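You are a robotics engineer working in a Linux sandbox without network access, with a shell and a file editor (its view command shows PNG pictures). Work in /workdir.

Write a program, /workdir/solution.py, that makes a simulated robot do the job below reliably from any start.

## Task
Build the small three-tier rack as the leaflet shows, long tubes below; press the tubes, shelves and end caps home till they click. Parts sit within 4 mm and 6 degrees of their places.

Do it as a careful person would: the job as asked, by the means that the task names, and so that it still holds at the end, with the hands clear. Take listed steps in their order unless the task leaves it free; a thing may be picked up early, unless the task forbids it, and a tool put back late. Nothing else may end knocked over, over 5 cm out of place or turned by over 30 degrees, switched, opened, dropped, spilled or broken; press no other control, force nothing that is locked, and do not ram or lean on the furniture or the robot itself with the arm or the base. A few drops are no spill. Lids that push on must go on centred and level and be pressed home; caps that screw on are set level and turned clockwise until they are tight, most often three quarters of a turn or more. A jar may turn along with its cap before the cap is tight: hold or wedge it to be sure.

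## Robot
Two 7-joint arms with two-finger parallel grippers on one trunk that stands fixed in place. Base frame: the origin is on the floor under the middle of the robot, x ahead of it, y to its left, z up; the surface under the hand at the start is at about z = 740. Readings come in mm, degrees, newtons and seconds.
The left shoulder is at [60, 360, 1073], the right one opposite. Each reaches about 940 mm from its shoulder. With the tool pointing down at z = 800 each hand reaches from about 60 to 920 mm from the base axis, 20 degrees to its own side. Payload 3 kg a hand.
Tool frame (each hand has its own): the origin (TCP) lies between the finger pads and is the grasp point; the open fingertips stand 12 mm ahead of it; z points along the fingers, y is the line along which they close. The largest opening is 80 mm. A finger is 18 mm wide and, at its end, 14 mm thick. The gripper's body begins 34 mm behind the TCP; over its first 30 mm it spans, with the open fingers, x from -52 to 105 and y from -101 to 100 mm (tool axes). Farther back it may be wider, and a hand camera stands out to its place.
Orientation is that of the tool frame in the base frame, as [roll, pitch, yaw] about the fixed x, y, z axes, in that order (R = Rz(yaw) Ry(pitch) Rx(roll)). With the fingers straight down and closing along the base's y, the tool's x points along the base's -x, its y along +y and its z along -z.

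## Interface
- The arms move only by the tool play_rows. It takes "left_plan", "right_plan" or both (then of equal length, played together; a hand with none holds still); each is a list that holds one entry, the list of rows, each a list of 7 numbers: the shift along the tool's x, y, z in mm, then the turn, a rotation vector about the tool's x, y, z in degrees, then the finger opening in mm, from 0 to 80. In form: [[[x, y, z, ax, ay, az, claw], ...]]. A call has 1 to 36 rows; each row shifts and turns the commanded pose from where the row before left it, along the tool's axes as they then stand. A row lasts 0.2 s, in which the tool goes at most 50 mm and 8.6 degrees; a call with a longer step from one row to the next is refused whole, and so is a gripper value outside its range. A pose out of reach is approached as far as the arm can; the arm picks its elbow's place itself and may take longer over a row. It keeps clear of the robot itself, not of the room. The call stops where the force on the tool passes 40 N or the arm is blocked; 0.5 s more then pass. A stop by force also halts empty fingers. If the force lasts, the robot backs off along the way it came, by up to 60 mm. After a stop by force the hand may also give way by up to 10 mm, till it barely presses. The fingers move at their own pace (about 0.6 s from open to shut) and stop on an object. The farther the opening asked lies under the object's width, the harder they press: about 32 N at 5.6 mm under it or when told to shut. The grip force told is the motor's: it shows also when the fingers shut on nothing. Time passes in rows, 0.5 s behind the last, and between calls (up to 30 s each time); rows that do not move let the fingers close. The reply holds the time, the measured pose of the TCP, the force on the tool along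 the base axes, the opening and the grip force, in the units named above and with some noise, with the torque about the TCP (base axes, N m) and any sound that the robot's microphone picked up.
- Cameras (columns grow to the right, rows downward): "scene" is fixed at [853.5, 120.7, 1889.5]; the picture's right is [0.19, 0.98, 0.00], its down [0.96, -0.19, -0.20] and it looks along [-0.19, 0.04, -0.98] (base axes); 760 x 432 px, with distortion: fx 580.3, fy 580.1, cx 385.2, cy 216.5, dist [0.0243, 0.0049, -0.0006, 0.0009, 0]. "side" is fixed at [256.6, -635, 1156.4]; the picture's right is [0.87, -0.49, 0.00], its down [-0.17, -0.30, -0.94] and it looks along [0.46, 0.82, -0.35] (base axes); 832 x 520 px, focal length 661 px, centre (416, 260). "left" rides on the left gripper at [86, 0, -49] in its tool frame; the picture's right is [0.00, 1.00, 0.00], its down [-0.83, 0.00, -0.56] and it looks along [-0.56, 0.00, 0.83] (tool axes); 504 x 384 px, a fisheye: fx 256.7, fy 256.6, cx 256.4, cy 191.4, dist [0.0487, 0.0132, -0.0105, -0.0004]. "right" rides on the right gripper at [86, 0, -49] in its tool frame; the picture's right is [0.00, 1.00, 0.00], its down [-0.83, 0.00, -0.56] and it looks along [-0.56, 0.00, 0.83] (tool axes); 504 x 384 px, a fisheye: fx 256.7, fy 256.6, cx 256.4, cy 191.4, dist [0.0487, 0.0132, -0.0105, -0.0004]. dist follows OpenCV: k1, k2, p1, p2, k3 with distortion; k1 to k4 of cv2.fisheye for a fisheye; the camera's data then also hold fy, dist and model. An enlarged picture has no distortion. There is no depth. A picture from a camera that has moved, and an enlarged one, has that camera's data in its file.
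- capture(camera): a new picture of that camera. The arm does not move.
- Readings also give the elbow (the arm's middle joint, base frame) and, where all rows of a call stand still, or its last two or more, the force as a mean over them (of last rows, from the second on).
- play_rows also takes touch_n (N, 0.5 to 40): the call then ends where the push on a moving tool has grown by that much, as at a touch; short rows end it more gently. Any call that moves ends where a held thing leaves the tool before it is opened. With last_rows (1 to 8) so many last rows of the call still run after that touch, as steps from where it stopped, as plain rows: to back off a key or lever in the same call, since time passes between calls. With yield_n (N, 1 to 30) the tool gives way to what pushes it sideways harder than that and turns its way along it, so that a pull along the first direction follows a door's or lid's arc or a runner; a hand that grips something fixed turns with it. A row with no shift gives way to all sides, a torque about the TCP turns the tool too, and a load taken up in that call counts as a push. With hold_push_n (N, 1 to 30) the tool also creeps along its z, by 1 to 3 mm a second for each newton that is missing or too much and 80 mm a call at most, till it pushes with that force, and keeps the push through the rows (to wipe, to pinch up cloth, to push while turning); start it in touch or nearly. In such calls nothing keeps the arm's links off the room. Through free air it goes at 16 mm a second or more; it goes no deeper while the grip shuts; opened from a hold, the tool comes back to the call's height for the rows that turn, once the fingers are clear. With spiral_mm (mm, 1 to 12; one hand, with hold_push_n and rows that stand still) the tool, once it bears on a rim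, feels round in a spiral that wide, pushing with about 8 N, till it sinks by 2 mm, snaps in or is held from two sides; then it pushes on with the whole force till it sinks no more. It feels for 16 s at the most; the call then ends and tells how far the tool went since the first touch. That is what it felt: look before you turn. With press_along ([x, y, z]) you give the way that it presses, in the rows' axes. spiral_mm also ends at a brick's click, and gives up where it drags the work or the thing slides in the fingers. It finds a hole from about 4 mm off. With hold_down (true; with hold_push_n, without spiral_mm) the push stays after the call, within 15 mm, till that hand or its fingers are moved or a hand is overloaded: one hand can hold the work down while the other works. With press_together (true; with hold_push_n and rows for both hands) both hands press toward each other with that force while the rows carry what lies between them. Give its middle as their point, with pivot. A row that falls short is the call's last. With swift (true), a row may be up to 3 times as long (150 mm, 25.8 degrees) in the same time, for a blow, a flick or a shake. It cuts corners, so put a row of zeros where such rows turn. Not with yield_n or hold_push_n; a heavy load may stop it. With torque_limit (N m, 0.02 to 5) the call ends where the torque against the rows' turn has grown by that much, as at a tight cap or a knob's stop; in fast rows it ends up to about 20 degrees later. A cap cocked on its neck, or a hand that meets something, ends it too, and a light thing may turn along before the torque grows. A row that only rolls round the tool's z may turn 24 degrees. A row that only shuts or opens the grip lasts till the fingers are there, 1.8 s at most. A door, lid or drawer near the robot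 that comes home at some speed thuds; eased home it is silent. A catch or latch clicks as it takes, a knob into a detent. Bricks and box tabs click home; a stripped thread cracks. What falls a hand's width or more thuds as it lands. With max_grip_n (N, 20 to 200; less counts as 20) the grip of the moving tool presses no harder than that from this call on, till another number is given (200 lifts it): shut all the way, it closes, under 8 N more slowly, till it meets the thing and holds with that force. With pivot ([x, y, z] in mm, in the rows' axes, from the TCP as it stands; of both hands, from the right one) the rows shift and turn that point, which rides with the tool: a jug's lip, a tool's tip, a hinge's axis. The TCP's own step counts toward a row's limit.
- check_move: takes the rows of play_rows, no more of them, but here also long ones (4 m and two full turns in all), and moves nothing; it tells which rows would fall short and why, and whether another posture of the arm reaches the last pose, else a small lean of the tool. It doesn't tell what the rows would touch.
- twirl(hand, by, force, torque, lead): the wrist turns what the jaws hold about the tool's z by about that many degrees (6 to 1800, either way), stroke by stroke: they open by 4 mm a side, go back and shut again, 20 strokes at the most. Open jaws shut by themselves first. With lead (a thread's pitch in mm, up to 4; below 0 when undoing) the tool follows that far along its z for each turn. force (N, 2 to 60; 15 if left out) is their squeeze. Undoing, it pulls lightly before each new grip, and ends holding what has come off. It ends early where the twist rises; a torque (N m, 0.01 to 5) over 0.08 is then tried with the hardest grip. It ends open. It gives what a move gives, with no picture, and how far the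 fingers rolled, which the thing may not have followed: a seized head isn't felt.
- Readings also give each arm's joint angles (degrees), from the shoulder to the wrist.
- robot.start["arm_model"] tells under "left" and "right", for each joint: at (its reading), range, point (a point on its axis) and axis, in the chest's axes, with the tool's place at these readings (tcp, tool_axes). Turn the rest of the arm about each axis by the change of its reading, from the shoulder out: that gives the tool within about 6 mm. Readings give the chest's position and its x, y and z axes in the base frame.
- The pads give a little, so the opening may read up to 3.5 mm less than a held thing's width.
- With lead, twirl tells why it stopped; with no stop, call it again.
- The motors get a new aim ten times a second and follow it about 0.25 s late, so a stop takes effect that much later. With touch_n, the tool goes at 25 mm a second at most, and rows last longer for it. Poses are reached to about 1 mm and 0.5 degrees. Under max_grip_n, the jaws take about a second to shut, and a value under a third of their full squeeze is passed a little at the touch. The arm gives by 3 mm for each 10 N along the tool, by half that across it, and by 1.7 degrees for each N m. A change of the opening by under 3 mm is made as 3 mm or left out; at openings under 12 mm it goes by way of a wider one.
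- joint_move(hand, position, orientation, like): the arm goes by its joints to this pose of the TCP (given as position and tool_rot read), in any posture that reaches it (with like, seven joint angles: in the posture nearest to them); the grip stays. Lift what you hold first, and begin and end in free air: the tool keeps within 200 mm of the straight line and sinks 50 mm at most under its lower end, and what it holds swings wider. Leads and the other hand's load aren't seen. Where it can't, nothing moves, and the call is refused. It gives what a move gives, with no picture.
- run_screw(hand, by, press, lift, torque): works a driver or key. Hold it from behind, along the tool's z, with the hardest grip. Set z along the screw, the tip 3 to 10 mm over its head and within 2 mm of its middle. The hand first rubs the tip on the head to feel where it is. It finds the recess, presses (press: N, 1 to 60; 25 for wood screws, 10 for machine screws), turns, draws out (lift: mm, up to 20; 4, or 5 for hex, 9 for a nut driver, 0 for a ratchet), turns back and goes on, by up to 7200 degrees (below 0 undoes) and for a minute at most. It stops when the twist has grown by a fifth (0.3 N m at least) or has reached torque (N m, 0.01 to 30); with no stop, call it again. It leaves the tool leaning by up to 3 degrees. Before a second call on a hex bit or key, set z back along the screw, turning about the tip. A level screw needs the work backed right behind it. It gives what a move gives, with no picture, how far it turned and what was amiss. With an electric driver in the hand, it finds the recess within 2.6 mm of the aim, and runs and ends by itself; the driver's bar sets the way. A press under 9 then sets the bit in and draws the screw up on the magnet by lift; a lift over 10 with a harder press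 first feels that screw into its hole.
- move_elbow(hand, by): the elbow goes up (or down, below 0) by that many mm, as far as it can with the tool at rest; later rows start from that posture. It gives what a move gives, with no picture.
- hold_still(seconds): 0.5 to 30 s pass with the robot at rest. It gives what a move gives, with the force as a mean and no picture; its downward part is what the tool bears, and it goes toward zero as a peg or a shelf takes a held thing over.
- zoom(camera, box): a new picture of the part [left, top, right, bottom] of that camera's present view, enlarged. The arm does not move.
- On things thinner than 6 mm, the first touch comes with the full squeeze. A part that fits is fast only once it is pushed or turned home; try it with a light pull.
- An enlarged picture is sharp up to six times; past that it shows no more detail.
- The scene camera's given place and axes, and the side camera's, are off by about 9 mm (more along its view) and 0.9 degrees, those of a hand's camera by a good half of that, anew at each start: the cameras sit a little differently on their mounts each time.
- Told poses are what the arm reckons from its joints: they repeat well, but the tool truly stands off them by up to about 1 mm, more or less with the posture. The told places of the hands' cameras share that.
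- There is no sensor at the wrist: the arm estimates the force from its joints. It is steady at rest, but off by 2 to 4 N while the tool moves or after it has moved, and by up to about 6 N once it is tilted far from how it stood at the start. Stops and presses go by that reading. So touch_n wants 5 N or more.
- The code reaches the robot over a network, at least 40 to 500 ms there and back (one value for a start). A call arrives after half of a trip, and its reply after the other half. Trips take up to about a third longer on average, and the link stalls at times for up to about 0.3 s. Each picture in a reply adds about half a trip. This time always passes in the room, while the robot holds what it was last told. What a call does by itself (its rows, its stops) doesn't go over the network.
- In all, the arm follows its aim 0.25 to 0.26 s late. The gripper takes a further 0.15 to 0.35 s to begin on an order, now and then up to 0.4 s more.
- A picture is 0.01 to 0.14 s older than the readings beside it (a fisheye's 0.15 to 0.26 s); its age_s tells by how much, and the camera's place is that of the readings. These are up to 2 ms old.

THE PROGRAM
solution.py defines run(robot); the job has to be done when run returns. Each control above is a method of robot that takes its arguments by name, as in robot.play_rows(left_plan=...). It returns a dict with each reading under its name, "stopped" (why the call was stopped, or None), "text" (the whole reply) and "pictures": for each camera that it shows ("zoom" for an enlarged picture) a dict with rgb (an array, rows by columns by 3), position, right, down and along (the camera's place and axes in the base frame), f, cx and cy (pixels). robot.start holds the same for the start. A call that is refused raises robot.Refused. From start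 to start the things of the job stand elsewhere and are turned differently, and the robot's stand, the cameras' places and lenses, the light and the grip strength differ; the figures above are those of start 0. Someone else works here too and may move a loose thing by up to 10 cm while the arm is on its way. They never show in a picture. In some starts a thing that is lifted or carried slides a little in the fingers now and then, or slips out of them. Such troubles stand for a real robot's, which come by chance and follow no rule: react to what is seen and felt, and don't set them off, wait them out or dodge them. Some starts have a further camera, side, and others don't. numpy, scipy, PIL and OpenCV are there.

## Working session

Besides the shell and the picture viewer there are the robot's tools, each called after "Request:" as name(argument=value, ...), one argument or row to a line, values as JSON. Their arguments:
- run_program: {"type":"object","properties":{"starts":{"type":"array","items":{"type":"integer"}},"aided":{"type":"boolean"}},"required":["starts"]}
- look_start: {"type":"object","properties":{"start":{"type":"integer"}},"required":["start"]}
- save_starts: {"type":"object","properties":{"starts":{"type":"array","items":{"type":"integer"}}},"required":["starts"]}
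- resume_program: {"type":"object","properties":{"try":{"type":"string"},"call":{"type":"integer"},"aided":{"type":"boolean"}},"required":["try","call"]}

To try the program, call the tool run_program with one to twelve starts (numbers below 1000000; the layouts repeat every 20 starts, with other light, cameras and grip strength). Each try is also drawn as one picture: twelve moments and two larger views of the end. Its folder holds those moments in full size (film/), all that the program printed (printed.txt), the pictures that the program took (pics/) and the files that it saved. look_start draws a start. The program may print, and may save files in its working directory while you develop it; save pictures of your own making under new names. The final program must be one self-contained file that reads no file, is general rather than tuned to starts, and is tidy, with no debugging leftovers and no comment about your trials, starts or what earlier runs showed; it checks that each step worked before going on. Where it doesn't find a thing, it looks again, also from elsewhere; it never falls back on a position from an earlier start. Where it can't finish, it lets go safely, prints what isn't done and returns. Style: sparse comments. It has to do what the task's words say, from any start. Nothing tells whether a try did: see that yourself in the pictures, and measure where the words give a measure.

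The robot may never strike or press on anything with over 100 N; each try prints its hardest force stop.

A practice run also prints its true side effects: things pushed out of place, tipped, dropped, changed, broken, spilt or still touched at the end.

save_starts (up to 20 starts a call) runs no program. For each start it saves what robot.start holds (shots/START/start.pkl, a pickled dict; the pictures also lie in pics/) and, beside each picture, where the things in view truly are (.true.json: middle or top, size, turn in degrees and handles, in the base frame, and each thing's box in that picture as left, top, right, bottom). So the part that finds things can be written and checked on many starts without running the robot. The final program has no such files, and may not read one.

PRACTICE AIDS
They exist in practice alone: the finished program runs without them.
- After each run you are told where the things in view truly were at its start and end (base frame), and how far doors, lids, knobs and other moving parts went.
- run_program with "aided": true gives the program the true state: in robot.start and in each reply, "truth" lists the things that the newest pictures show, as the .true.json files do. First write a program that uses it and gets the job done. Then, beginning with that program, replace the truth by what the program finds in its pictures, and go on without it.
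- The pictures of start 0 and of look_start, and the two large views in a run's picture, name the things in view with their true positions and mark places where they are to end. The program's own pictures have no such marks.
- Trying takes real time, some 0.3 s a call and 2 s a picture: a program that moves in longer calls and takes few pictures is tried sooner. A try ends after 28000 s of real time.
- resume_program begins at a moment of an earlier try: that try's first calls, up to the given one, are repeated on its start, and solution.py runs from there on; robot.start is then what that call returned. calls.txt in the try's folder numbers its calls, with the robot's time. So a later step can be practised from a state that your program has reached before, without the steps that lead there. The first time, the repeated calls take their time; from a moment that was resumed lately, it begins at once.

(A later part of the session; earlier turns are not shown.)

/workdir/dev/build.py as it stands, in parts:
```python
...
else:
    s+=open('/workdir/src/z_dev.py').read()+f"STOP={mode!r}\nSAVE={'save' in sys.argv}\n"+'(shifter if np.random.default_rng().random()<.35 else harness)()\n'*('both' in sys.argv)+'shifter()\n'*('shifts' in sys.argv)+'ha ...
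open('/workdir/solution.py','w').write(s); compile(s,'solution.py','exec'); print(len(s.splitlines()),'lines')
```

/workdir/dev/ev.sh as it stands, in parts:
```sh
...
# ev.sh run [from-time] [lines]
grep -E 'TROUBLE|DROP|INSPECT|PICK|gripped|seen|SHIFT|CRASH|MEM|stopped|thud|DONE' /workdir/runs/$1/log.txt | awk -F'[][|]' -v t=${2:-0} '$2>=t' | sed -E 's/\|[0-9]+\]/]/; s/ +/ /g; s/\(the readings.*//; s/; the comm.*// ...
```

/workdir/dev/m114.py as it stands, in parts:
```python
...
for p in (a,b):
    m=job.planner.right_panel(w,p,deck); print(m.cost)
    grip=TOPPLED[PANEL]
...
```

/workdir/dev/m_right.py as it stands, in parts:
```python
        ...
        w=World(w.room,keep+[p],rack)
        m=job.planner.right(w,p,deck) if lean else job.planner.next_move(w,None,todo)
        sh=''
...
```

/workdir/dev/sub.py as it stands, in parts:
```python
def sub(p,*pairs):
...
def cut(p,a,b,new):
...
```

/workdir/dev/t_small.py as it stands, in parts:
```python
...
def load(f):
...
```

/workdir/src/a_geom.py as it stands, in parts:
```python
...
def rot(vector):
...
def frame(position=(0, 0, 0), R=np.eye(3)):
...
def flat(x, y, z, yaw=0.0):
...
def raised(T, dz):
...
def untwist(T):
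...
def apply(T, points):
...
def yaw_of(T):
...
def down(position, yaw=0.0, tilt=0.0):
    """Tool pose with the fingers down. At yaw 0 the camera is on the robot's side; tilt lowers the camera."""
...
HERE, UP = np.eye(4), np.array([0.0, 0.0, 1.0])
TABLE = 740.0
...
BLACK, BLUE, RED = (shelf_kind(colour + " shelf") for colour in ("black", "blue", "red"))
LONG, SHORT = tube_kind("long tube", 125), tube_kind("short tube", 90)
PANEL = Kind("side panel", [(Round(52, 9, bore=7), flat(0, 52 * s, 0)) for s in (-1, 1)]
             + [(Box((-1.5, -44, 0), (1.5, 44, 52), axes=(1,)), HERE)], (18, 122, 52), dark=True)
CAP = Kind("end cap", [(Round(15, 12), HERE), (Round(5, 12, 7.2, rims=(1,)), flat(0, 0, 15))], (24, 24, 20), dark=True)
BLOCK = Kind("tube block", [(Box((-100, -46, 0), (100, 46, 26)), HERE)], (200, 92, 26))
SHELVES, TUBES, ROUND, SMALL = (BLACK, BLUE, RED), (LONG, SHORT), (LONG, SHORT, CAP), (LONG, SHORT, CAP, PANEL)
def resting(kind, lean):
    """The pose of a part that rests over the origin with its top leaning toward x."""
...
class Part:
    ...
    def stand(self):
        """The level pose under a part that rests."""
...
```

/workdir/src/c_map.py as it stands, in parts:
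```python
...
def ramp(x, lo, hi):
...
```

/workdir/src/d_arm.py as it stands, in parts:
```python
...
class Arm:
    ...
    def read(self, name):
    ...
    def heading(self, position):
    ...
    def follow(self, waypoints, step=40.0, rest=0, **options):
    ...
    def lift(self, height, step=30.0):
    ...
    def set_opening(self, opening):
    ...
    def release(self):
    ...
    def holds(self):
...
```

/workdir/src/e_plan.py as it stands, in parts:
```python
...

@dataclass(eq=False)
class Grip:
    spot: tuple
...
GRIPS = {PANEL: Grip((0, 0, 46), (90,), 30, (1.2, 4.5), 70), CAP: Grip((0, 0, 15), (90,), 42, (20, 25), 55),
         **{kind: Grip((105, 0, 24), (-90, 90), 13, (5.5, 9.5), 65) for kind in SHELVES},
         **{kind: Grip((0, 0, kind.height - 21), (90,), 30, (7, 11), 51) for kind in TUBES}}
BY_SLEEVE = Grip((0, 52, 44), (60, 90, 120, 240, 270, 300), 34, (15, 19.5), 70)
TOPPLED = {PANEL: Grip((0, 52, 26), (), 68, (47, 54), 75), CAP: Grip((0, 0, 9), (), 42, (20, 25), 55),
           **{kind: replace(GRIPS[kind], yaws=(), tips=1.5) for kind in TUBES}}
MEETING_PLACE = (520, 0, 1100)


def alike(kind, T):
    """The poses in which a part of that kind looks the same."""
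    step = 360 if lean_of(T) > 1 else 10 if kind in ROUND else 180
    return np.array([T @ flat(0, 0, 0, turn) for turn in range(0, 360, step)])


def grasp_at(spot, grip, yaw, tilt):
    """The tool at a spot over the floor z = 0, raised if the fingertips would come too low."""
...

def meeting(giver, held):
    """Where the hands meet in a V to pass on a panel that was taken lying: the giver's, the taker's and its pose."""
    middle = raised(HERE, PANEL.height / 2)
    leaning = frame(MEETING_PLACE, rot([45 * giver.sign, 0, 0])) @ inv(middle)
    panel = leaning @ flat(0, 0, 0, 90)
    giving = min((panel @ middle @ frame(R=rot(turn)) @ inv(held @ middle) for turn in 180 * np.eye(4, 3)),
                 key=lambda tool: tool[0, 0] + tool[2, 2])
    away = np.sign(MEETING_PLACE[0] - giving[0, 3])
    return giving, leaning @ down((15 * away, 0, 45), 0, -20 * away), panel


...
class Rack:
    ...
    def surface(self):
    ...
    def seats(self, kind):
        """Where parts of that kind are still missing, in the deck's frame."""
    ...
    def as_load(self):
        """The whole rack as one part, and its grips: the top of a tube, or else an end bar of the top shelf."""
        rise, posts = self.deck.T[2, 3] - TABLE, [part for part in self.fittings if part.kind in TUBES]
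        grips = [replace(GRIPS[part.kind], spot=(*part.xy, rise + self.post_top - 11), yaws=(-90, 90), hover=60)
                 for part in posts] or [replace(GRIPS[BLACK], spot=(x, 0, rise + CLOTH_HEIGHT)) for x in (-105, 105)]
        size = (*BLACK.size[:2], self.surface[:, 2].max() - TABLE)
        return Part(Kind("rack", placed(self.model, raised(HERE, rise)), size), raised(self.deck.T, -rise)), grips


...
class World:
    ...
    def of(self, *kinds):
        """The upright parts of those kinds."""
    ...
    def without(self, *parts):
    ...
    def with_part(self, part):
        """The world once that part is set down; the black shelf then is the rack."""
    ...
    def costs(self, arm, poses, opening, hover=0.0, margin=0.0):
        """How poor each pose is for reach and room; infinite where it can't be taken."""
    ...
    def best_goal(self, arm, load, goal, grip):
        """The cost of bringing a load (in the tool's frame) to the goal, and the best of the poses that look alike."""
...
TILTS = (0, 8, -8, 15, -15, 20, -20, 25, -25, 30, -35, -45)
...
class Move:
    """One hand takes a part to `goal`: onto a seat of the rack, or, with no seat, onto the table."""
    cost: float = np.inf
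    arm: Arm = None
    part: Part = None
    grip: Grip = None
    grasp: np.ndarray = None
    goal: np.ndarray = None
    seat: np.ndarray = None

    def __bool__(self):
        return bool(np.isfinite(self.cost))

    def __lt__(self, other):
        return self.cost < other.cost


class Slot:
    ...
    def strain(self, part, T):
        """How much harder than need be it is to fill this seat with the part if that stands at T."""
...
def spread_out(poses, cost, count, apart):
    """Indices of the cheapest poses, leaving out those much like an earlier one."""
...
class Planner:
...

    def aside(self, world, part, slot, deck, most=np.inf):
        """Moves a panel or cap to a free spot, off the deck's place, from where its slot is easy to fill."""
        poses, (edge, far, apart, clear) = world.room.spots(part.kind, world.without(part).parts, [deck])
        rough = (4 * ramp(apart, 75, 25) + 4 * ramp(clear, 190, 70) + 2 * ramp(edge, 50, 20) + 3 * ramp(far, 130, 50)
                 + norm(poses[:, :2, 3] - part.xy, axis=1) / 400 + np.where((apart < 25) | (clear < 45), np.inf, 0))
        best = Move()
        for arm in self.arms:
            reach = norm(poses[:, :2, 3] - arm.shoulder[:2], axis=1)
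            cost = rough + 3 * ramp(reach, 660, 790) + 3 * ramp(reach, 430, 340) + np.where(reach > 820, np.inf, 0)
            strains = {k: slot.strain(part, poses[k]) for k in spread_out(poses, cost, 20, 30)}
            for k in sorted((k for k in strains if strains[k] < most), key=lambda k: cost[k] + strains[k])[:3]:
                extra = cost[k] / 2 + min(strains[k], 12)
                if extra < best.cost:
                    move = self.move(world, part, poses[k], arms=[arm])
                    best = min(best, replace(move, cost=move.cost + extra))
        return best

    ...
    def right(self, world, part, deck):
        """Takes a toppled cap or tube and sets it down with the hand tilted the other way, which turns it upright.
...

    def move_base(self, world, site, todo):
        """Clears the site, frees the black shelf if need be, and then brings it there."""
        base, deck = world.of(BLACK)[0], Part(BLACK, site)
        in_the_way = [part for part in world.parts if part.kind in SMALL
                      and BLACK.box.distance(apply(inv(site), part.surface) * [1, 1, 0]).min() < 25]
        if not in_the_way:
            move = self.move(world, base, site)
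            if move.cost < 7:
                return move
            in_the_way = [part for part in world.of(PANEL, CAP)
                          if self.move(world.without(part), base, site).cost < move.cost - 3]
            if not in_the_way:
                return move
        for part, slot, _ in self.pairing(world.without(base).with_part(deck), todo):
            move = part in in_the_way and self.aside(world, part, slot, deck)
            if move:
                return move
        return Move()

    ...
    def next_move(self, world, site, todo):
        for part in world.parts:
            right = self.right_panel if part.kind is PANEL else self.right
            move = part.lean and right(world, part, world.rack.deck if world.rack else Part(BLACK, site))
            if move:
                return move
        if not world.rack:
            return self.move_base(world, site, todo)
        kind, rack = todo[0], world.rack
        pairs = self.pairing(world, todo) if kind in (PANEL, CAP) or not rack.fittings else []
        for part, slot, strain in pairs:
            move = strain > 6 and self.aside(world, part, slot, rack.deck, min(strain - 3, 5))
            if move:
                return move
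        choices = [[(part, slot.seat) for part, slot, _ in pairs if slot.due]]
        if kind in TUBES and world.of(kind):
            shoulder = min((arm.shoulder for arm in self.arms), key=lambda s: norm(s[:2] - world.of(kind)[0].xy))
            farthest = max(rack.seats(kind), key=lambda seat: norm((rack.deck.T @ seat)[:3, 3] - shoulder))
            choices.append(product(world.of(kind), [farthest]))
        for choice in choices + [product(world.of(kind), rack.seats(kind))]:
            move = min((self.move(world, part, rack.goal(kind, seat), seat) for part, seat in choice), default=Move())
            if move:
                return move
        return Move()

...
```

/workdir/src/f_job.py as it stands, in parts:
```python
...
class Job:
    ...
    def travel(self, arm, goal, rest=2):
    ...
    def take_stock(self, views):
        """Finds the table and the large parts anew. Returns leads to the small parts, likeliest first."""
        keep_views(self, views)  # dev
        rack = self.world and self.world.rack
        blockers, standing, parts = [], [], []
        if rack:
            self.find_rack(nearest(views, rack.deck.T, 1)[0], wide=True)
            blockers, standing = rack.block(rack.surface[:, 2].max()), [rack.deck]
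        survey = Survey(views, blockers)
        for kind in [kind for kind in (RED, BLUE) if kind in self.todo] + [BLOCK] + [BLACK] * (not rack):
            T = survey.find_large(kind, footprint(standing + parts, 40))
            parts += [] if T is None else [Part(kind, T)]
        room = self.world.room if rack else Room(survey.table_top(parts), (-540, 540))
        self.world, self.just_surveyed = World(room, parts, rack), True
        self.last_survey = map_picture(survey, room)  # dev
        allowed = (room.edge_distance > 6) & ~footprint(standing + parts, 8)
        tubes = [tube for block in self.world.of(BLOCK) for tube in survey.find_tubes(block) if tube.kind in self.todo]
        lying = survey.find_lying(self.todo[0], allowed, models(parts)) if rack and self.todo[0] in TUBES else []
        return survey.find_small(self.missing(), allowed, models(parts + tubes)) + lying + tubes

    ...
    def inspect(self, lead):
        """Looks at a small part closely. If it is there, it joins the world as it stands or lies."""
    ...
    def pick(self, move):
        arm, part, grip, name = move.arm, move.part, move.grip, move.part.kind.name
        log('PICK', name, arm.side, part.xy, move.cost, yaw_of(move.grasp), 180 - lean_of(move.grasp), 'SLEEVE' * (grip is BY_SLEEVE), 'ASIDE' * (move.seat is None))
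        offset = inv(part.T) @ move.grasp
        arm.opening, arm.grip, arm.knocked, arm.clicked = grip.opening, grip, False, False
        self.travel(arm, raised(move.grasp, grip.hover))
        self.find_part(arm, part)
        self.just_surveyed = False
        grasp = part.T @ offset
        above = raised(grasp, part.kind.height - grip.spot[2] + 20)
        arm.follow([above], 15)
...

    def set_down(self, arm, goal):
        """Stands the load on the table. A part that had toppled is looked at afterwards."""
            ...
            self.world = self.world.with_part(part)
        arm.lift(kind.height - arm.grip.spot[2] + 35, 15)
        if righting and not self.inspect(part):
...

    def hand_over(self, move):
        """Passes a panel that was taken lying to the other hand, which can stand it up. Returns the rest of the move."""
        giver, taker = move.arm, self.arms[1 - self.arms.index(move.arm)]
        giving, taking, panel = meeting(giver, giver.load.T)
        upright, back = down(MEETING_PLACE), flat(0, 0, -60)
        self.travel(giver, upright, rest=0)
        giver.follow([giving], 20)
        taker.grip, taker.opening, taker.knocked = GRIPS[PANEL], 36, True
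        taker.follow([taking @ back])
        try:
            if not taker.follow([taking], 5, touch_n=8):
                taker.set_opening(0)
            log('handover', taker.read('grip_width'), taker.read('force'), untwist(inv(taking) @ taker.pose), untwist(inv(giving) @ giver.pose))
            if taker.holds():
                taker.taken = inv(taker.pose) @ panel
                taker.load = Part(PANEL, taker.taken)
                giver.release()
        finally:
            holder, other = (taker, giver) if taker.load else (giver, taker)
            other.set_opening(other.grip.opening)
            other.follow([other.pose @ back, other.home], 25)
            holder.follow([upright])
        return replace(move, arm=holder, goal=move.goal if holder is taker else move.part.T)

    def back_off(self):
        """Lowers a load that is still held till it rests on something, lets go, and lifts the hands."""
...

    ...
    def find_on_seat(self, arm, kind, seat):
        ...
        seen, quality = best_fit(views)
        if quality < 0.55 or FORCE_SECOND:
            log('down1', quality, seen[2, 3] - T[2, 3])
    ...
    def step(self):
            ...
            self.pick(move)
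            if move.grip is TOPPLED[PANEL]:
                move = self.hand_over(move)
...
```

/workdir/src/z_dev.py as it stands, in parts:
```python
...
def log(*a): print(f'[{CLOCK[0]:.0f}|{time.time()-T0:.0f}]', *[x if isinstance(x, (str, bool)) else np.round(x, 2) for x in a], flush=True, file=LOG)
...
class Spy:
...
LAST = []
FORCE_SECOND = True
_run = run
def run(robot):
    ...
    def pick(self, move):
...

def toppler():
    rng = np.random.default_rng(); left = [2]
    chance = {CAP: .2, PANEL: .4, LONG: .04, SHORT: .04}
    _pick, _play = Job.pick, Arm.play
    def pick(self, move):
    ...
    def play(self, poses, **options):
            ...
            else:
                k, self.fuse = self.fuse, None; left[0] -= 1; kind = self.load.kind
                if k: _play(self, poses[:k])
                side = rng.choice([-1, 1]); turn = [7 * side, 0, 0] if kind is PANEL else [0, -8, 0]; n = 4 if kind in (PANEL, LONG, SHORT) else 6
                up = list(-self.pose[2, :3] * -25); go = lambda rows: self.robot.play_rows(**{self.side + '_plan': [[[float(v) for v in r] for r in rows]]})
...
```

```bash
cd /workdir; cp -r src /tmp/src_before_ho; cat dev/sub.py; cat > /tmp/ed.py <<'E'
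exec(open('dev/sub.py').read())
cut('src/e_plan.py','TOPPLED = {','def alike(','''TOPPLED = {PANEL: Grip((0, 52, 26), (), 68, (47, 54), 75), CAP: Grip((0, 0, 9), (), 42, (20, 25), 55),
           **{kind: replace(GRIPS[kind], spot=(0, 0, 16), tips=1.5) for kind in TUBES}}
YAWS_AND_TILTS_TO_PASS_ON = {PANEL: [(-90, 0), (-90, 10), (-90, 20), (90, -10), (90, -20), (90, -35)],
                             CAP: [(0, -15), (0, -25)], **{kind: [(0, 0), (0, 15), (0, -15)] for kind in TUBES}}
MEETING_PLACE = (520, 0, 1190)


''')
cut('src/e_plan.py','def meeting(','@dataclass\nclass Rack','''def meeting(giver, load):
    """Where the hands meet in a V to pass on a part that was taken toppled: the giver's, the taker's and its pose."""
    kind, middle = load.kind, raised(HERE, load.kind.height / 2)
    leaning = frame(MEETING_PLACE, rot([(78 if kind is CAP else 45) * giver.sign, 0, 0])) @ inv(middle)
    pose = leaning @ flat(0, 0, 0, 90)
    flips = [HERE] + [middle @ frame(R=rot([180, 0, 0])) @ inv(middle)] * (kind is not CAP)
    giving = min((pose @ turn @ flip @ inv(load.T) for turn in alike(kind, HERE) for flip in flips),
                 key=lambda tool: tool[0 if kind is PANEL else 2, 0] + tool[2, 2])
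    if kind is PANEL:
        away = np.sign(MEETING_PLACE[0] - giving[0, 3])
        return giving, leaning @ down((15 * away, 0, 45), 0, -20 * away), pose
    return giving, leaning @ down(GRIPS[kind].spot), pose


''')
sub('src/e_plan.py',('''    """One hand takes a part to `goal`: onto a seat of the rack, or, with no seat, onto the table."""''',
'''    """A part is brought to `goal`: onto a seat of the rack, or else onto the table. A taker may take it over."""'''),
('''    seat: np.ndarray = None

    def __bool__''','''    seat: np.ndarray = None
    taker: Arm = None

    def __bool__'''),
('rise + self.post_top - 11','rise + self.post_top - 8'),
('''            right = self.right_panel if part.kind is PANEL else self.right
            move = part.lean and right(world, part, world.rack.deck if world.rack else Part(BLACK, site))
''','''            deck = world.rack.deck if world.rack else Part(BLACK, site)
            move = part.lean and (self.pass_on(world, part, deck) or self.right_cap(world, part, deck))
'''))
cut('src/e_plan.py','    def aside(','    def move_base(','''    def free_spots(self, world, part, deck, arm):
        """Level poses for a panel or cap within the arm's reach and off the deck's place, and how poor each is."""
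        poses, (edge, far, apart, clear) = world.room.spots(part.kind, world.without(part).parts, [deck])
        reach = norm(poses[:, :2, 3] - arm.shoulder[:2], axis=1)
        cost = (4 * ramp(apart, 75, 25) + 4 * ramp(clear, 190, 70) + 2 * ramp(edge, 50, 20) + 3 * ramp(far, 130, 50)
                + 3 * ramp(reach, 660, 790) + 3 * ramp(reach, 430, 340) + norm(poses[:, :2, 3] - part.xy, axis=1) / 400)
        if part.lean and part.kind is CAP:
            cost += abs(reach - 460) / 70 + 4 * ramp(edge, 110, 30)
        cost[(apart < 25) | (clear < 45) | (reach > 820)] = np.inf
        some = list(spread_out(poses, cost, 30 if part.lean else 20, 30))
        return poses[some], cost[some]

    def aside(self, world, part, slot, deck, most=np.inf):
        """Moves a panel or cap to a free spot from where its slot is easy to fill."""
        best = Move()
        for arm in self.arms:
            poses, cost = self.free_spots(world, part, deck, arm)
            strains = np.array([slot.strain(part, T) for T in poses])
            for k in [k for k in np.argsort(cost + strains) if strains[k] < most][:3]:
                extra = cost[k] / 2 + min(strains[k], 12)
                if extra < best.cost:
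                    move = self.move(world, part, poses[k], arms=[arm])
                    best = min(best, replace(move, cost=move.cost + extra))
        return best

    def pass_on(self, world, part, deck):
        """One hand takes a lying panel or tube, or an upturned cap; the other takes it over the right way up."""
        kind, grip, others, best = part.kind, TOPPLED[part.kind], world.without(part), Move()
        if kind is CAP and part.lean < 180:
            return best
        options = list(product(alike(kind, part.stand), YAWS_AND_TILTS_TO_PASS_ON[kind]))
        options = [(stand, angles) for stand, angles in options if kind is CAP or abs(stand[:3, 0] @ part.T[:3, 2]) > 0.999]
        spot = apply(resting(kind, part.lean), grip.spot)
        tools = np.array([stand @ grasp_at(spot, grip, *angles) for stand, angles in options])
        for giver, taker in (self.arms, self.arms[::-1]):
            taking = others.costs(giver, tools, grip.opening, grip.hover) + [abs(tilt) / 10 for _, (_, tilt) in options]
            if taking.min() >= best.cost:
                continue
            grasp = tools[taking.argmin()]
            _, tool, pose = meeting(giver, Part(kind, inv(grasp) @ part.T))
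            if kind in TUBES:
                goals = [(world.rack.goal(kind, seat), 0, seat) for seat in world.rack.seats(kind)]
            else:
                goals = [(goal, extra, None) for goal, extra in zip(*self.free_spots(world, part, deck, taker))]
            for goal, extra, seat in goals:
                placing = others.best_goal(taker, Part(kind, inv(tool) @ pose), goal, GRIPS[kind])[0] + extra
                best = min(best, Move(taking.min() + placing, giver, part, grip, grasp, goal, seat, taker))
        return best

    def right_cap(self, world, part, deck):
        """Takes a toppled cap and sets it down with the hand tilted the other way, so that it tips upright.

        If it lies badly for that, it is first taken from any side and laid out in a better place.
        """
        grip, others, best = TOPPLED[CAP], world.without(part), Move()
        if part.kind is not CAP:
            return best
        turns, rest = np.arange(0, 360, 10), resting(CAP, part.lean)
        stands, spot = alike(CAP, part.stand), apply(rest, grip.spot)
        askew = (turns != 0) & (part.lean < 180)
        for arm in self.arms:
            spots, poorness = self.free_spots(world, part, deck, arm)
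            for tilt, (yaw, final_tilt) in product((None, *TILTS), ((180, 20), (0, -45))) if len(spots) else ():
                final = grasp_at(spot, grip, yaw, final_tilt)
                if tilt is None:
                    grasp, lean, extra = final, part.lean - 65, np.where(askew, np.inf, 0)
                else:
                    grasp, lean, extra = grasp_at(spot, grip, yaw, tilt), part.lean, 8 + abs(tilt) / 8 + 8 * askew
                taking = others.costs(arm, stands @ grasp, grip.opening, grip.hover) + extra
                if taking.min() < best.cost:
                    places = np.array([T @ flat(0, 0, 0, arm.heading(T[:3, 3]) - yaw) for T in spots])
                    tools = places @ resting(CAP, lean) @ inv(rest) @ grasp
                    placing = poorness + others.costs(arm, tools, grip.opening, 50)
                    placing += 0 if tilt is None else others.costs(arm, places @ final, grip.opening, grip.hover)
                    taken = stands[taking.argmin()] @ grasp
                    best = min(best, Move(taking.min() + placing.min(), arm, part, grip, taken,
                                          tools[placing.argmin()] @ inv(taken) @ part.T))
        return best

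''')
sub('src/f_job.py',(' or FORCE_SECOND',''),
("above = raised(grasp, part.kind.height - grip.spot[2] + 20)","above = raised(grasp, part.surface[:, 2].max() - grasp[2, 3] + 20)"),
("arm.lift(kind.height - arm.grip.spot[2] + 35, 15)","arm.lift(part.surface[:, 2].max() - arm.pose[2, 3] + 35, 15)"),
("if move.grip is TOPPLED[PANEL]:","if move.taker:"),
("            parts += [] if T is None else [Part(kind, T)]\n","            parts += [Part(kind, T)] if T is not None else self.world.of(BLOCK) if rack and kind is BLOCK else []\n"))
cut('src/f_job.py','    def hand_over(','    def back_off(','''    def hand_over(self, move):
        """Passes a part that was taken toppled to the other hand. Returns what is left of the move."""
        giver, taker, kind = move.arm, move.taker, move.part.kind
        giving, taking, pose = meeting(giver, giver.load)
        upright, back = down(MEETING_PLACE), flat(0, 0, -60)
        self.travel(giver, upright, rest=0)
        giver.follow([giving], 20)
        taker.grip, taker.opening, taker.knocked, taker.clicked = GRIPS[kind], GRIPS[kind].opening + 6, True, False
        taker.follow([taking @ back])
        try:
            if not taker.follow([taking], 5, touch_n=8):
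                taker.set_opening(0)
            log('handover', taker.read('grip_width'), taker.read('force'), untwist(inv(taking) @ taker.pose), untwist(inv(giving) @ giver.pose), str(giver.read('joint angles')), str(taker.read('joint angles')))
            if taker.holds():
                taker.taken = inv(taker.pose) @ pose
                taker.load = Part(kind, taker.taken)
                giver.release()
        finally:
            holder, other = (taker, giver) if taker.load else (giver, taker)
            other.set_opening(other.grip.opening)
            other.follow([other.pose @ back, other.home], 25)
            holder.follow([upright])
        return replace(move, arm=taker) if holder is taker else replace(move, goal=move.part.T, seat=None)

''')
sub('src/z_dev.py',('FORCE_SECOND = True\n',''))
E
python3 /tmp/ed.py; sed -i 's/m=job.planner.right(w,p,deck) if lean/m=(job.planner.pass_on(w,p,deck) or job.planner.right_cap(w,p,deck)) if lean/; s/out.append(f.{m.cost:.0f}.+/out.append(f"{m.cost:.0f}"+"h"*bool(m.taker)+/' dev/m_right.py; sed -i 's/job.planner.right_panel(/job.planner.pass_on(/; /grip=TOPPLED/,$d' dev/m114.py; OMP_NUM_THREADS=1 python3 dev/m114.py | tail -2;  OMP_NUM_THREADS=1 timeout 560 python3 dev/m_right.py
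```

```text
def sub(p,*pairs):
    p='/workdir/'+p; s=open(p).read()
    for a,b in pairs:
        assert s.count(a)==1,(p,s.count(a),a)
        s=s.replace(a,b)
    open(p,'w').write(s)
def cut(p,a,b,new):
    p='/workdir/'+p; s=open(p).read(); assert s.count(a)==1,(a,s.count(a)); i=s.index(a); j=s.index(b,i+1) if b else len(s); open(p,'w').write(s[:i]+new+s[j:])
3.5400089380261663
3.1685356282475468
side panel 90 0.9s inf(671,100 g2 r2 S1:180mm left4/6) inf(684,-53 g40 r40no place for the rack) inf(545,-118 g28 r46 S0:73mm left4/6) inf(670,-68 g60 r60 S0:173mm left4/6) 20h 2h 8h 5h 7h 10h 5h 5h 6h 2h 4h 3h 2h 6h 3h 2h
end cap 90 1.9s 26r 8 27r 25r 23r 10r 9r inf(751,156 g133 r133 S0:123mm left2/3) 10r inf(530,167 g11 r11 S0:78mm left2/3) 11 35r 3 9r 9r 4 inf(685,143 g89 r89 S0:112mm left2/3) 26r 10 9r
end cap 134 5.8s 9 31r inf(463,-125 g16 r16 S0:147mm left2/3) 4 10r 9 20r inf(634,144 g20 r20 S0:123mm left2/3) 19r inf(671,-30 g64 r80 S0:162mm left2/3) 9r 9r 23r 12r inf(649,-144 g10 r65 S0:109mm left2/3) 10r 4 inf(460,-70 g13 r13 S1:99mm left2/3) inf(748,48 g95 r133 S0:180mm left2/3) inf(623,-87 g5 r5 S0:173mm left2/3)
end cap 180 2.1s 6 5h 6h inf(690,-76 g57 r95 S0:173mm left2/3) 6h 10 inf(680,-69 g23 r102 S0:144mm left2/3) 6h 9h 12h 8h 9h 15h 3h 7h 6h 4h inf(461,149 g13 r13 S0:111mm left2/3) 6h 9h
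long tube 90 0.1s 1h 1h 0h 1h inf(542,-161 g44 r44 S1:146mm left15/16) 0h 5h 13h 1h 3h inf(659,6 g6 r6 S0:167mm left15/16) 0h 2h 1h inf(407,-62 g17 r17 S0:130mm left15/16) 1h 2h 3h 0h 1h
short tube 90 0.1s 2h inf(549,196 g22 r28 S0:133mm left8/9) 1h 2h 0h 5h 2h 0h inf(714,-1 g70 r76 S0:216mm left8/9) 1h 3h inf(627,388 g17 r209 S0:73mm left9/9) inf(722,-73 g11 r68 S0:35mm left9/9) 1h inf(481,-144 g22 r22 S0:91mm left8/9) 0h 1h 2h 0h 5h
end cap 0 4.0s 1 1 14 inf(759,59 g71 r144 S0:182mm left2/3) 17 1 1 0 15 0 10 0 5 4 0 inf(710,31 g63 r63 S0:98mm left2/3) 1 1 1 inf(666,-10 g70 r70 S0:216mm left2/3)
side panel 0 0.2s 7 3 18 2 1 4 1 2 2 2 2 3 2 5 4 5 1 10 4 2
```

```bash
cd /workdir; cat dev/build.py; cat > /tmp/ed.py <<'E'
exec(open('dev/sub.py').read())
cut('src/e_plan.py','        options = list(product(alike(kind, part.stand)','            if taking.min() >= best.cost:','''        spot, angles = apply(resting(kind, part.lean), grip.spot), YAWS_AND_TILTS_TO_PASS_ON[kind]
        stands = [part.stand @ flat(0, 0, 0, turn) for turn in range(0, 360, 10 if kind is CAP else 180)]
        tools = np.array([stand @ grasp_at(spot, grip, yaw, tilt) for stand in stands for yaw, tilt in angles])
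        for giver, taker in (self.arms, self.arms[::-1]):
            taking = others.costs(giver, tools, grip.opening, grip.hover) + (1 + tools[:, 2, 2]) * 20
''')
sub('src/z_dev.py',('''def toppler():
    rng = np.random.default_rng(); left = [2]
    chance = {CAP: .2, PANEL: .4, LONG: .04, SHORT: .04}
''','''def righter():
    toppler({PANEL: 1, LONG: 1}, True)
    _step, first = Job.step, [1]
    def step(self):
        if first and self.world.rack:
            first.pop(); moves = []
            for cap in self.world.of(CAP):
                fake = Part(CAP, cap.T @ resting(CAP, 180))
                moves.append((self.planner.pass_on(self.world.without(cap).with_part(fake), fake, self.world.rack.deck), cap, fake))
            move, cap, fake = min(moves, key=lambda m: m[0].cost)
            self.world = self.world.without(cap).with_part(fake)
            _find, _meas = Job.find_part, Job.measure_load
            def find(s, arm, part): _find(s, arm, cap); part.T = flat(*cap.xy, TABLE, yaw_of(part.T)) @ resting(CAP, 180)
            Job.find_part, Job.measure_load = find, lambda *a: None
            try: self.pick(move); move = self.hand_over(move); n = len(self.world.parts); self.set_down(move.arm, move.goal)
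            finally: Job.find_part, Job.measure_load = _find, _meas
            log('DROP upturned cap'); cap = self.world.parts[-1]; self.world = self.world.without(cap); self.inspect(cap); return
        if len(self.todo) <= 12: self.todo = []; return
        return _step(self)
    Job.step = step

def toppler(chance={CAP: .2, PANEL: .4, LONG: .04, SHORT: .04}, once=False):
    rng = np.random.default_rng(); left = [2]
'''),("k, self.fuse = self.fuse, None; left[0] -= 1; kind = self.load.kind\n","k, self.fuse = self.fuse, None; left[0] -= 1; kind = self.load.kind\n                if once: chance[kind] = 0\n"))
E
python3 /tmp/ed.py
```

```text
import sys,re,glob
mode=sys.argv[1] if len(sys.argv)>1 else 'dev'
s=''.join(open(f).read() for f in sorted(glob.glob('/workdir/src/[a-y]_*.py')))
if mode=='final':
    s=''.join(l for l in s.splitlines(True) if not l.strip().startswith('log(') and not l.rstrip().endswith('# dev'))
else:
    s+=open('/workdir/src/z_dev.py').read()+f"STOP={mode!r}\nSAVE={'save' in sys.argv}\n"+'(shifter if np.random.default_rng().random()<.35 else harness)()\n'*('both' in sys.argv)+'shifter()\n'*('shifts' in sys.argv)+'harness()\n'*('drops' in sys.argv)+'toppler()\n'*('topple' in sys.argv)
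open('/workdir/solution.py','w').write(s); compile(s,'solution.py','exec'); print(len(s.splitlines()),'lines')
```

```bash
cd /workdir; sed -i "s/+'toppler()\\\\n'\*('topple' in sys.argv)/&+'righter()\\\\n'*('right' in sys.argv)/" dev/build.py; python3 dev/build.py dev save right; tail -3 solution.py
```

```text
2085 lines
STOP='dev'
SAVE=True
righter()
```

Request:
run_program(
  starts=[116,117,118,119],
  aided=true,
)

```text
start 116: the program ran to its end; ended at 819 s after 364 calls; force stops 0; side effects: none; picture: runs/036_start116/film.png
truly, at the start (base frame, mm): black rack shelf middle [666.0, 102.0, 759.0], turned -90.0 degrees; stiff side panel middle [513.0, -69.0, 766.0], turned 122.0 degrees; stiff side panel middle [814.0, -278.0, 766.0], turned 177.0 degrees; stiff side panel middle [510.0, -328.0, 766.0], turned -73.0 degrees; stiff side panel middle [530.0, 70.0, 766.0], turned -120.0 degrees; long rack tube middle [668.0, -133.0, 807.0], turned -89.0 degrees; long rack tube middle [668.0, -181.0, 807.0], turned -89.0 degrees; long rack tube middle [669.0, -229.0, 807.0], turned -89.0 degrees; long rack tube middle [669.0, -277.0, 807.0], turned -89.0 degrees; blue rack shelf middle [634.0, 424.0, 759.0], turned -85.0 degrees; short rack tube middle [620.0, -134.0, 790.0], turned -89.0 degrees; short rack tube middle [620.0, -182.0, 790.0], turned -89.0 degrees; short rack tube middle [621.0, -230.0, 790.0], turned -89.0 degrees; short rack tube middle [621.0, -278.0, 790.0], turned -89.0 degrees; red rack shelf middle [462.0, 429.0, 759.0], turned -98.0 degrees; end cap middle [477.0, 221.0, 750.0], turned 141.0 degrees
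truly, at the end (base frame, mm): black rack shelf middle [492.0, 2.0, 759.0], turned -135.0 degrees; stiff side panel middle [473.0, -251.0, 766.0], turned 105.0 degrees; stiff side panel middle [814.0, -278.0, 766.0], turned 177.0 degrees; stiff side panel middle [510.0, -328.0, 766.0], turned -73.0 degrees; stiff side panel middle [599.0, -375.0, 766.0], turned 90.0 degrees; long rack tube middle [631.0, -100.0, 769.0], turned -6.0 degrees; long rack tube middle [667.0, -180.0, 807.0], turned -89.0 degrees; long rack tube middle [668.0, -228.0, 807.0], turned -89.0 degrees; long rack tube middle [669.0, -276.0, 807.0], turned -89.0 degrees; blue rack shelf middle [635.0, 424.0, 759.0], turned -85.0 degrees; short rack tube middle [618.0, -134.0, 790.0], turned -89.0 degrees; short rack tube middle [619.0, -181.0, 790.0], turned -88.0 degrees; short rack tube middle [620.0, -230.0, 790.0], turned -89.0 degrees; short rack tube middle [621.0, -278.0, 790.0], turned -89.0 degrees; red rack shelf middle [462.0, 429.0, 759.0], turned -98.0 degrees; end cap middle [477.0, 221.0, 750.0], turned 141.0 degrees
Trouble: the side panel left the fingers
Trouble: the end cap isn't where it was
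Trouble: the long tube left the fingers
Not found yet: long tube
Trouble: the left arm was stopped: stopped in row 20 (left hand): the arm was blocked (forearm on something outside); the commanded pose is now the measured one
Trouble: no way for the left arm
Trouble: no way for the left arm
Trouble: no way for the left arm
Stopped: too many troubles. Not fitted: long tube, long tube, long tube, long tube, side panel, side panel, blue shelf, short tube, short tube, short tube, short tube, side panel, side panel, red shelf, end cap, end cap, end cap, end cap
Trouble: no way for the left arm
Trouble: no way for the left arm
Trouble: no way for the left arm

start 117: the program ran to its end; ended at 2091 s after 901 calls; force stops 0; side effects: none; picture: runs/036_start117/film.png
truly, at the start (base frame, mm): black rack shelf middle [723.0, 158.0, 759.0], turned 177.0 degrees; stiff side panel middle [653.0, 30.0, 766.0], turned -111.0 degrees; stiff side panel middle [605.0, -303.0, 766.0], turned -95.0 degrees; stiff side panel middle [535.0, -132.0, 766.0], turned -178.0 degrees; stiff side panel middle [477.0, -228.0, 766.0], turned 172.0 degrees; long rack tube middle [714.0, -84.0, 807.0], turned -79.0 degrees; long rack tube middle [724.0, -131.0, 807.0], turned -79.0 degrees; long rack tube middle [733.0, -178.0, 807.0], turned -79.0 degrees; long rack tube middle [743.0, -225.0, 807.0], turned -79.0 degrees; blue rack shelf middle [758.0, 501.0, 759.0], turned 14.0 degrees; short rack tube middle [667.0, -93.0, 790.0], turned -79.0 degrees; short rack tube middle [677.0, -140.0, 790.0], turned -79.0 degrees; short rack tube middle [686.0, -187.0, 790.0], turned -79.0 degrees; short rack tube middle [695.0, -234.0, 790.0], turned -79.0 degrees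; red rack shelf middle [517.0, 443.0, 759.0], turned -75.0 degrees; end cap middle [652.0, 341.0, 750.0], turned -13.0 degrees
truly, at the end (base frame, mm): black rack shelf middle [723.0, 158.0, 759.0], turned 177.0 degrees; stiff side panel middle [675.0, 136.0, 794.0], turned -86.0 degrees; stiff side panel middle [605.0, -303.0, 766.0], turned -95.0 degrees; stiff side panel middle [535.0, -132.0, 766.0], turned -178.0 degrees; stiff side panel middle [477.0, -228.0, 766.0], turned 172.0 degrees; long rack tube middle [714.0, -84.0, 807.0], turned -79.0 degrees; long rack tube middle [724.0, -131.0, 807.0], turned -79.0 degrees; long rack tube middle [733.0, -178.0, 807.0], turned -79.0 degrees; long rack tube middle [743.0, -225.0, 807.0], turned -79.0 degrees; blue rack shelf middle [758.0, 501.0, 759.0], turned 14.0 degrees; short rack tube middle [667.0, -93.0, 790.0], turned -79.0 degrees; short rack tube middle [677.0, -140.0, 790.0], turned -79.0 degrees; short rack tube middle [686.0, -187.0, 790.0], turned -79.0 degrees; short rack tube middle [695.0, -234.0, 790.0], turned -79.0 degrees; red rack shelf middle [517.0, 443.0, 759.0], turned -75.0 degrees; end cap middle [652.0, 341.0, 750.0], turned -13.0 degrees
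Trouble: the side panel left the fingers
Not found yet: side panel
Not found yet: side panel
Not found yet: side panel
Trouble: the end cap left the fingers
Not found yet: side panel
Not found yet: side panel
Not found yet: side panel
Trouble: the end cap isn't where it was set down
Not found yet: side panel
Not found yet: side panel
Not found yet: side panel
Trouble: the black shelf isn't where it was
Not found yet: side panel
Not found yet: side panel
Not found yet: side panel
Trouble: the fingers met something over the black shelf
Not found yet: side panel
Not found yet: side panel
Not found yet: side panel
Trouble: the fingers met something over the black shelf
Not found yet: side panel
Not found yet: side panel
Not found yet: side panel
Trouble: the fingers met something over the black shelf
Not found yet: side panel
Not found yet: side panel
Not found yet: side panel
Trouble: the fingers met something over the black shelf
Stopped: too many troubles. Not fitted: long tube, long tube, long tube, long tube, side panel, side panel, blue shelf, short tube, short tube, short tube, short tube, side panel, side panel, red shelf, end cap, end cap, end cap, end cap

start 118: the program ran to its end; ended at 1189 s after 492 calls; force stops 0; side effects: none; picture: runs/036_start118/film.png
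truly, at the start (base frame, mm): black rack shelf middle [689.0, 132.0, 759.0], turned -91.0 degrees; stiff side panel middle [592.0, -170.0, 766.0], turned 6.0 degrees; stiff side panel middle [566.0, -77.0, 766.0], turned 95.0 degrees; stiff side panel middle [460.0, -129.0, 766.0], turned -5.0 degrees; stiff side panel middle [531.0, -268.0, 766.0], turned -13.0 degrees; long rack tube middle [782.0, -89.0, 807.0], turned -70.0 degrees; long rack tube middle [798.0, -134.0, 807.0], turned -70.0 degrees; long rack tube middle [814.0, -179.0, 807.0], turned -70.0 degrees; long rack tube middle [831.0, -224.0, 807.0], turned -70.0 degrees; blue rack shelf middle [791.0, 414.0, 759.0], turned -111.0 degrees; short rack tube middle [737.0, -105.0, 790.0], turned -70.0 degrees; short rack tube middle [753.0, -150.0, 790.0], turned -70.0 degrees; short rack tube middle [769.0, -195.0, 790.0], turned -70.0 degrees; short rack tube middle [785.0, -240.0, 790.0], turned -70.0 degrees; red rack shelf middle [591.0, 430.0, 759.0], turned -87.0 degrees; end cap middle [492.0, 280.0, 750.0], turned 13.0 degrees
truly, at the end (base frame, mm): black rack shelf middle [525.0, -18.0, 759.0], turned -90.0 degrees; stiff side panel middle [526.0, 87.0, 804.0], turned 90.0 degrees; stiff side panel middle [706.0, 525.0, 766.0], turned 165.0 degrees; stiff side panel middle [653.0, -304.0, 766.0], turned -90.0 degrees; stiff side panel middle [526.0, -123.0, 804.0], turned -90.0 degrees; long rack tube middle [473.0, -123.0, 827.0], turned -15.0 degrees; long rack tube middle [577.0, 87.0, 827.0], turned 2.0 degrees; long rack tube middle [473.0, 87.0, 827.0], turned -1.0 degrees; long rack tube middle [577.0, -123.0, 827.0], turned -49.0 degrees; blue rack shelf middle [791.0, 414.0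, 759.0], turned -111.0 degrees; short rack tube middle [736.0, -106.0, 790.0], turned -70.0 degrees; short rack tube middle [753.0, -151.0, 790.0], turned -70.0 degrees; short rack tube middle [769.0, -196.0, 790.0], turned -70.0 degrees; short rack tube middle [786.0, -241.0, 790.0], turned -70.0 degrees; red rack shelf middle [591.0, 430.0, 759.0], turned -87.0 degrees; end cap middle [492.0, 280.0, 750.0], turned 13.0 degrees
Trouble: the side panel left the fingers
Trouble: the side panel isn't where it was
Trouble: the end cap isn't where it was
Trouble: the long tube left the fingers
Not found yet: long tube
The rack is built.

start 119: the program ran to its end; ended at 1373 s after 671 calls; force stops 0; side effects: none; picture: runs/036_start119/film.png
truly, at the start (base frame, mm): black rack shelf middle [716.0, 186.0, 759.0], turned -6.0 degrees; stiff side panel middle [584.0, -64.0, 766.0], turned 61.0 degrees; stiff side panel middle [709.0, 53.0, 766.0], turned 77.0 degrees; stiff side panel middle [544.0, -148.0, 766.0], turned -111.0 degrees; stiff side panel middle [628.0, -274.0, 766.0], turned 83.0 degrees; long rack tube middle [830.0, -92.0, 807.0], turned -101.0 degrees; long rack tube middle [821.0, -139.0, 807.0], turned -101.0 degrees; long rack tube middle [812.0, -186.0, 807.0], turned -101.0 degrees; long rack tube middle [803.0, -233.0, 807.0], turned -101.0 degrees; blue rack shelf middle [786.0, 463.0, 759.0], turned 103.0 degrees; short rack tube middle [783.0, -83.0, 790.0], turned -101.0 degrees; short rack tube middle [774.0, -130.0, 790.0], turned -101.0 degrees; short rack tube middle [765.0, -177.0, 790.0], turned -101.0 degrees; short rack tube middle [756.0, -224.0, 790.0], turned -101.0 degrees; red rack shelf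 middle [613.0, 437.0, 759.0], turned -85.0 degrees; end cap middle [525.0, 230.0, 750.0], turned 10.0 degrees
truly, at the end (base frame, mm): black rack shelf middle [527.0, 20.0, 759.0], turned 90.0 degrees; stiff side panel middle [490.0, -250.0, 766.0], turned -180.0 degrees; stiff side panel middle [709.0, 53.0, 766.0], turned 77.0 degrees; stiff side panel middle [744.0, 289.0, 766.0], turned -90.0 degrees; stiff side panel middle [628.0, -274.0, 766.0], turned 83.0 degrees; long rack tube middle [579.0, -84.0, 827.0], turned -89.0 degrees; long rack tube middle [475.0, 125.0, 827.0], turned -79.0 degrees; long rack tube middle [579.0, 126.0, 827.0], turned -89.0 degrees; long rack tube middle [669.0, -159.0, 745.0], turned 139.0 degrees; blue rack shelf middle [786.0, 463.0, 759.0], turned 103.0 degrees; short rack tube middle [784.0, -83.0, 790.0], turned -101.0 degrees; short rack tube middle [774.0, -130.0, 790.0], turned -101.0 degrees; short rack tube middle [765.0, -177.0, 790.0], turned -97.0 degrees; short rack tube middle [756.0, -224.0, 790.0], turned -101.0 degrees; red rack shelf middle [613.0, 437.0, 759.0], turned -85.0 degrees; end cap middle [525.0, 230.0, 750.0], turned 10.0 degrees
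Trouble: the side panel left the fingers
Trouble: the end cap isn't where it was
Trouble: something is under the end cap
Trouble: something is under the end cap
Trouble: the long tube left the fingers
Not found yet: long tube
Not found yet: long tube
Not found yet: long tube
Trouble: no long tube that can be placed
Trouble: no long tube that can be placed
Trouble: no long tube that can be placed
Trouble: no long tube that can be placed
Trouble: no long tube that can be placed
Trouble: no long tube that can be placed
Stopped: too many troubles. Not fitted: long tube, side panel, side panel, blue shelf, short tube, short tube, short tube, short tube, side panel, side panel, red shelf, end cap, end cap, end cap, end cap
```

```bash
cd /workdir; ev(){ grep -E 'TROUBLE|DROP|INSPECT|PICK|handover|CRASH|blocked|thud|DONE|held|fell' runs/$1/log.txt | grep -v pic | awk -F'[][|]' -v t=$2 -v u=$3 '$2>=t && $2<=u' | sed -E 's/\|[0-9]+\]/]/; s/ +/ /g; s/\(the readings.*//; s/; the comm.*//' | cut -c1-230; }; echo == 116; ev 036_start116 200 900; echo == 118; ev 036_start118 300 1000
```

```text
== 116
[249] INSPECT side panel 0.62 [605.04 263.72] 90 64.87 T[-1. 0.3 0. ] tilt 90/90.0 dyaw -2
[249] PICK side panel right [512.23 -68.36] 2.82 31.96 0.0 ASIDE
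[292] held side panel 0.77 [ 0.53 0.56 14.24 -0.21 -0.14 -0.3 ]
[300] PICK end cap left [470.44 0.69] 4.06 -40.0 0.0 ASIDE
[329] held end cap 0.68 [ 0.19 -0.46 -0.57 0.04 0.13 -0. ]
[336] PICK black shelf left [666.56 101.64] 0.62 -0.23 0.0 ASIDE
[358] held black shelf 0.69 [ 0.83 -0.09 -1.12 -0.11 -0.03 -0.84]
[366] PICK end cap right [407.04 111.6 ] 10.12 90.0 15.0 ASIDE
[378] TROUBLE the end cap isn't where it was
[419] PICK side panel left [605.04 263.72] 10.0 -25.13 10.0 ASIDE
[472] handover 2.5 [-0.9 0.8 -1.4] [-0.96 -0.07 -0.58 -0.23 0.09 0.05] [-0.2 0.42 -0.15 0.23 -0.17 -0.36] [22.6, 5.0, 0.6, 102.4, 48.5, 70.9, 3.6] [18.4, -18.2, 16.5, 131.9, 54.5, 31.0, 5.0]
[492] held side panel 0.97 [ 1.06 0.39 0.69 -0.18 0.2 0.16]
[500] PICK end cap right [407.04 111.6 ] 8.37 90.0 15.0 ASIDE
[535] handover 23.4 [-0.1 -1.1 4.8] [ 0.7 -1.33 1.14 0.1 -0.2 0.47] [ 0.5 0.9 -0.2 0.12 -0.32 0.25] [121.3, -76.7, -76.9, 136.9, 9.2, 10.4, -80.6] [38.9, -7.7, -14.9, 127.6, 89.9, 62.2, -28.5]
[555] held end cap 0.32 [-3.29 -0.02 -0.99 0.03 1.05 0. ]
[563] PICK end cap left [598. 218.49] 4.03 -59.93 0.0 ASIDE
[577] held end cap 0.45 [-1.03 0.91 -1.01 0.06 2.46 -0. ]
[585] PICK long tube right [ 666.34 -133.07] 0.52 50.78 0.0 
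[605] DROP long tube [654. -98.4 905.1]
[614] TROUBLE the long tube left the fingers
[681] INSPECT end cap 0.8 [560.67 242.14] 180 0.0 T[-83.7 -21.1 0. ] tilt 0/180.0 dyaw -39
[697] INSPECT long tube 0.37 [782.92 296.47] 90 91.32 -
[712] INSPECT long tube 0.09 [ 658.45 -129.49] 0 91.51 T[ 8.6 -50.5 -0.5] tilt 0/0.0 dyaw -1
[782] INSPECT long tube 0.46 [783.47 268.12] 90 91.29 -
[782] PICK end cap left [560.67 242.14] 11.18 -50.0 15.0 ASIDE
[808] .. left [ 520.2 5.1 1187.7] [ 1.23 0.2 0.48 -14. 13.29 -2.81] [ 1.5 -0.7 -0.3] 22.7 stopped in row 20 (left hand): the arm was blocked (forearm on something outside); the com {'the left forearm leant on something, up to 45 N
[808] TROUBLE the left arm was stopped: stopped in row 20 (left hand): the arm was blocked (forearm on something outside)
[810] .. left [ 519.2 3.4 1181.8] [-128.25 -2.13 -37.25 0.09 0.1 0.06] [ 1. -1. -1.4] 22.7 stopped in row 4 (left hand): the arm was blocked (forearm on something outside)
[811] .. left [ 518.9 3.1 1181.8] [-0.06 -0.36 0.21 0.1 0. 0.03] [ 1.2 -1.1 -0.9] 41.8 {'the left forearm leant on something, up to 18 N': '', 'heard': 'thud'} [113.9, -46.3, -67.1, 135.9, 53.7, 4.4, -98.9]
[814] TROUBLE no way for the left arm
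[816] TROUBLE no way for the left arm
[819] TROUBLE no way for the left arm
== 118
[357] INSPECT side panel 0.84 [ 621.46 -239.2 ] 90 133.13 T[0.5 0.2 0. ] tilt 90/90.0 dyaw 1
[357] PICK side panel right [ 621.46 -239.2 ] 11.31 43.13 10.0 ASIDE
[411] handover 2.7 [-0.4 1.3 1.6] [-1.64 0.99 -0.4 0.23 0.09 -0.05] [-0.55 -0.14 1.11 0.07 -0.03 0.45] [15.3, 5.1, 8.3, 102.4, 47.7, 70.7, 4.0] [38.3, -17.5, -1.7, 132.9, 46.1, 26.8, 10.0]
[431] held side panel 0.9 [ 0.3 1.25 -0.23 0.33 0.08 -0.16]
[440] PICK side panel right [ 459.54 -130.19] 2.35 85.14 0.0 ASIDE
[466] held side panel 0.79 [ 0.58 -0.52 -1.65 0.03 0.16 0.16]
[474] PICK side panel left [566.08 -77.5 ] 3.69 5.35 0.0 ASIDE
[505] held side panel 0.76 [ 0.36 -0.86 -0.67 0.01 -0.07 -0.03]
[514] PICK end cap left [535.61 117.83] 4.01 -30.0 0.0 ASIDE
[537] held end cap 0.76 [-0.5 -0.2 -0.33 -0.04 0.23 -0. ]
[545] PICK black shelf left [688.61 131.26] 0.08 -0.98 0.0 ASIDE
[563] held black shelf 0.8 [ 0.72 -0.08 -0.83 -0.09 0.08 -0.04]
[572] PICK end cap right [675.51 -41.41] 7.81 90.0 15.0 ASIDE
[586] TROUBLE the end cap isn't where it was
[633] PICK end cap right [675.51 -41.41] 7.81 90.0 15.0 ASIDE
[690] handover 22.8 [-0.3 0.3 4.8] [ 2. -0.43 -0.2 0.1 -0.05 0.71] [-0.17 1.21 0.73 0.1 -0.2 0.13] [115.9, -54.3, -73.9, 132.0, 61.5, 22.8, -117.4] [25.0, -7.6, -1.9, 127.9, 90.8, 64.0, -28.8]
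[711] held end cap 0.43 [-2.8 -0.34 -2.78 0.03 -0.86 0.01]
[720] PICK end cap left [688.36 199.6 ] 3.04 -10.1 0.0 ASIDE
[736] held end cap 0.52 [-1.07 0.21 -3.4 0. 2.28 0. ]
[744] PICK long tube right [780.67 -89.59] 1.85 69.87 0.0 
[765] DROP long tube [708.8 -24.8 905.3]
[775] TROUBLE the long tube left the fingers
[850] INSPECT long tube 0.41 [690. -56.25] 90 58.13 T[-2. -2.8 0. ] tilt 90/90.0 dyaw -89
[861] INSPECT long tube 0.08 [780.65 -88.82] 0 109.92 T[ 17.4 -45.2 -0.5] tilt 0/0.0 dyaw 0
[944] INSPECT long tube 0.49 [688.55 -59.78] 90 59.11 T[-0.6 0.8 0. ] tilt 90/90.0 dyaw 90
[944] PICK long tube left [688.55 -59.78] 3.8 -120.89 0.0 
[984] handover 9.1 [ 1.9 -2.8 -3. ] [-0.1 -0.21 -0.29 -0.3 -0.21 0.07] [ 0.45 -0.4 -0.48 -0.37 0.1 -0.22] [71.0, -14.2, -41.9, 126.1, 40.7, 48.1, -85.3] [26.8, -10.9, -1.0, 118.8, 47.9, 59.0, 4.9]
```

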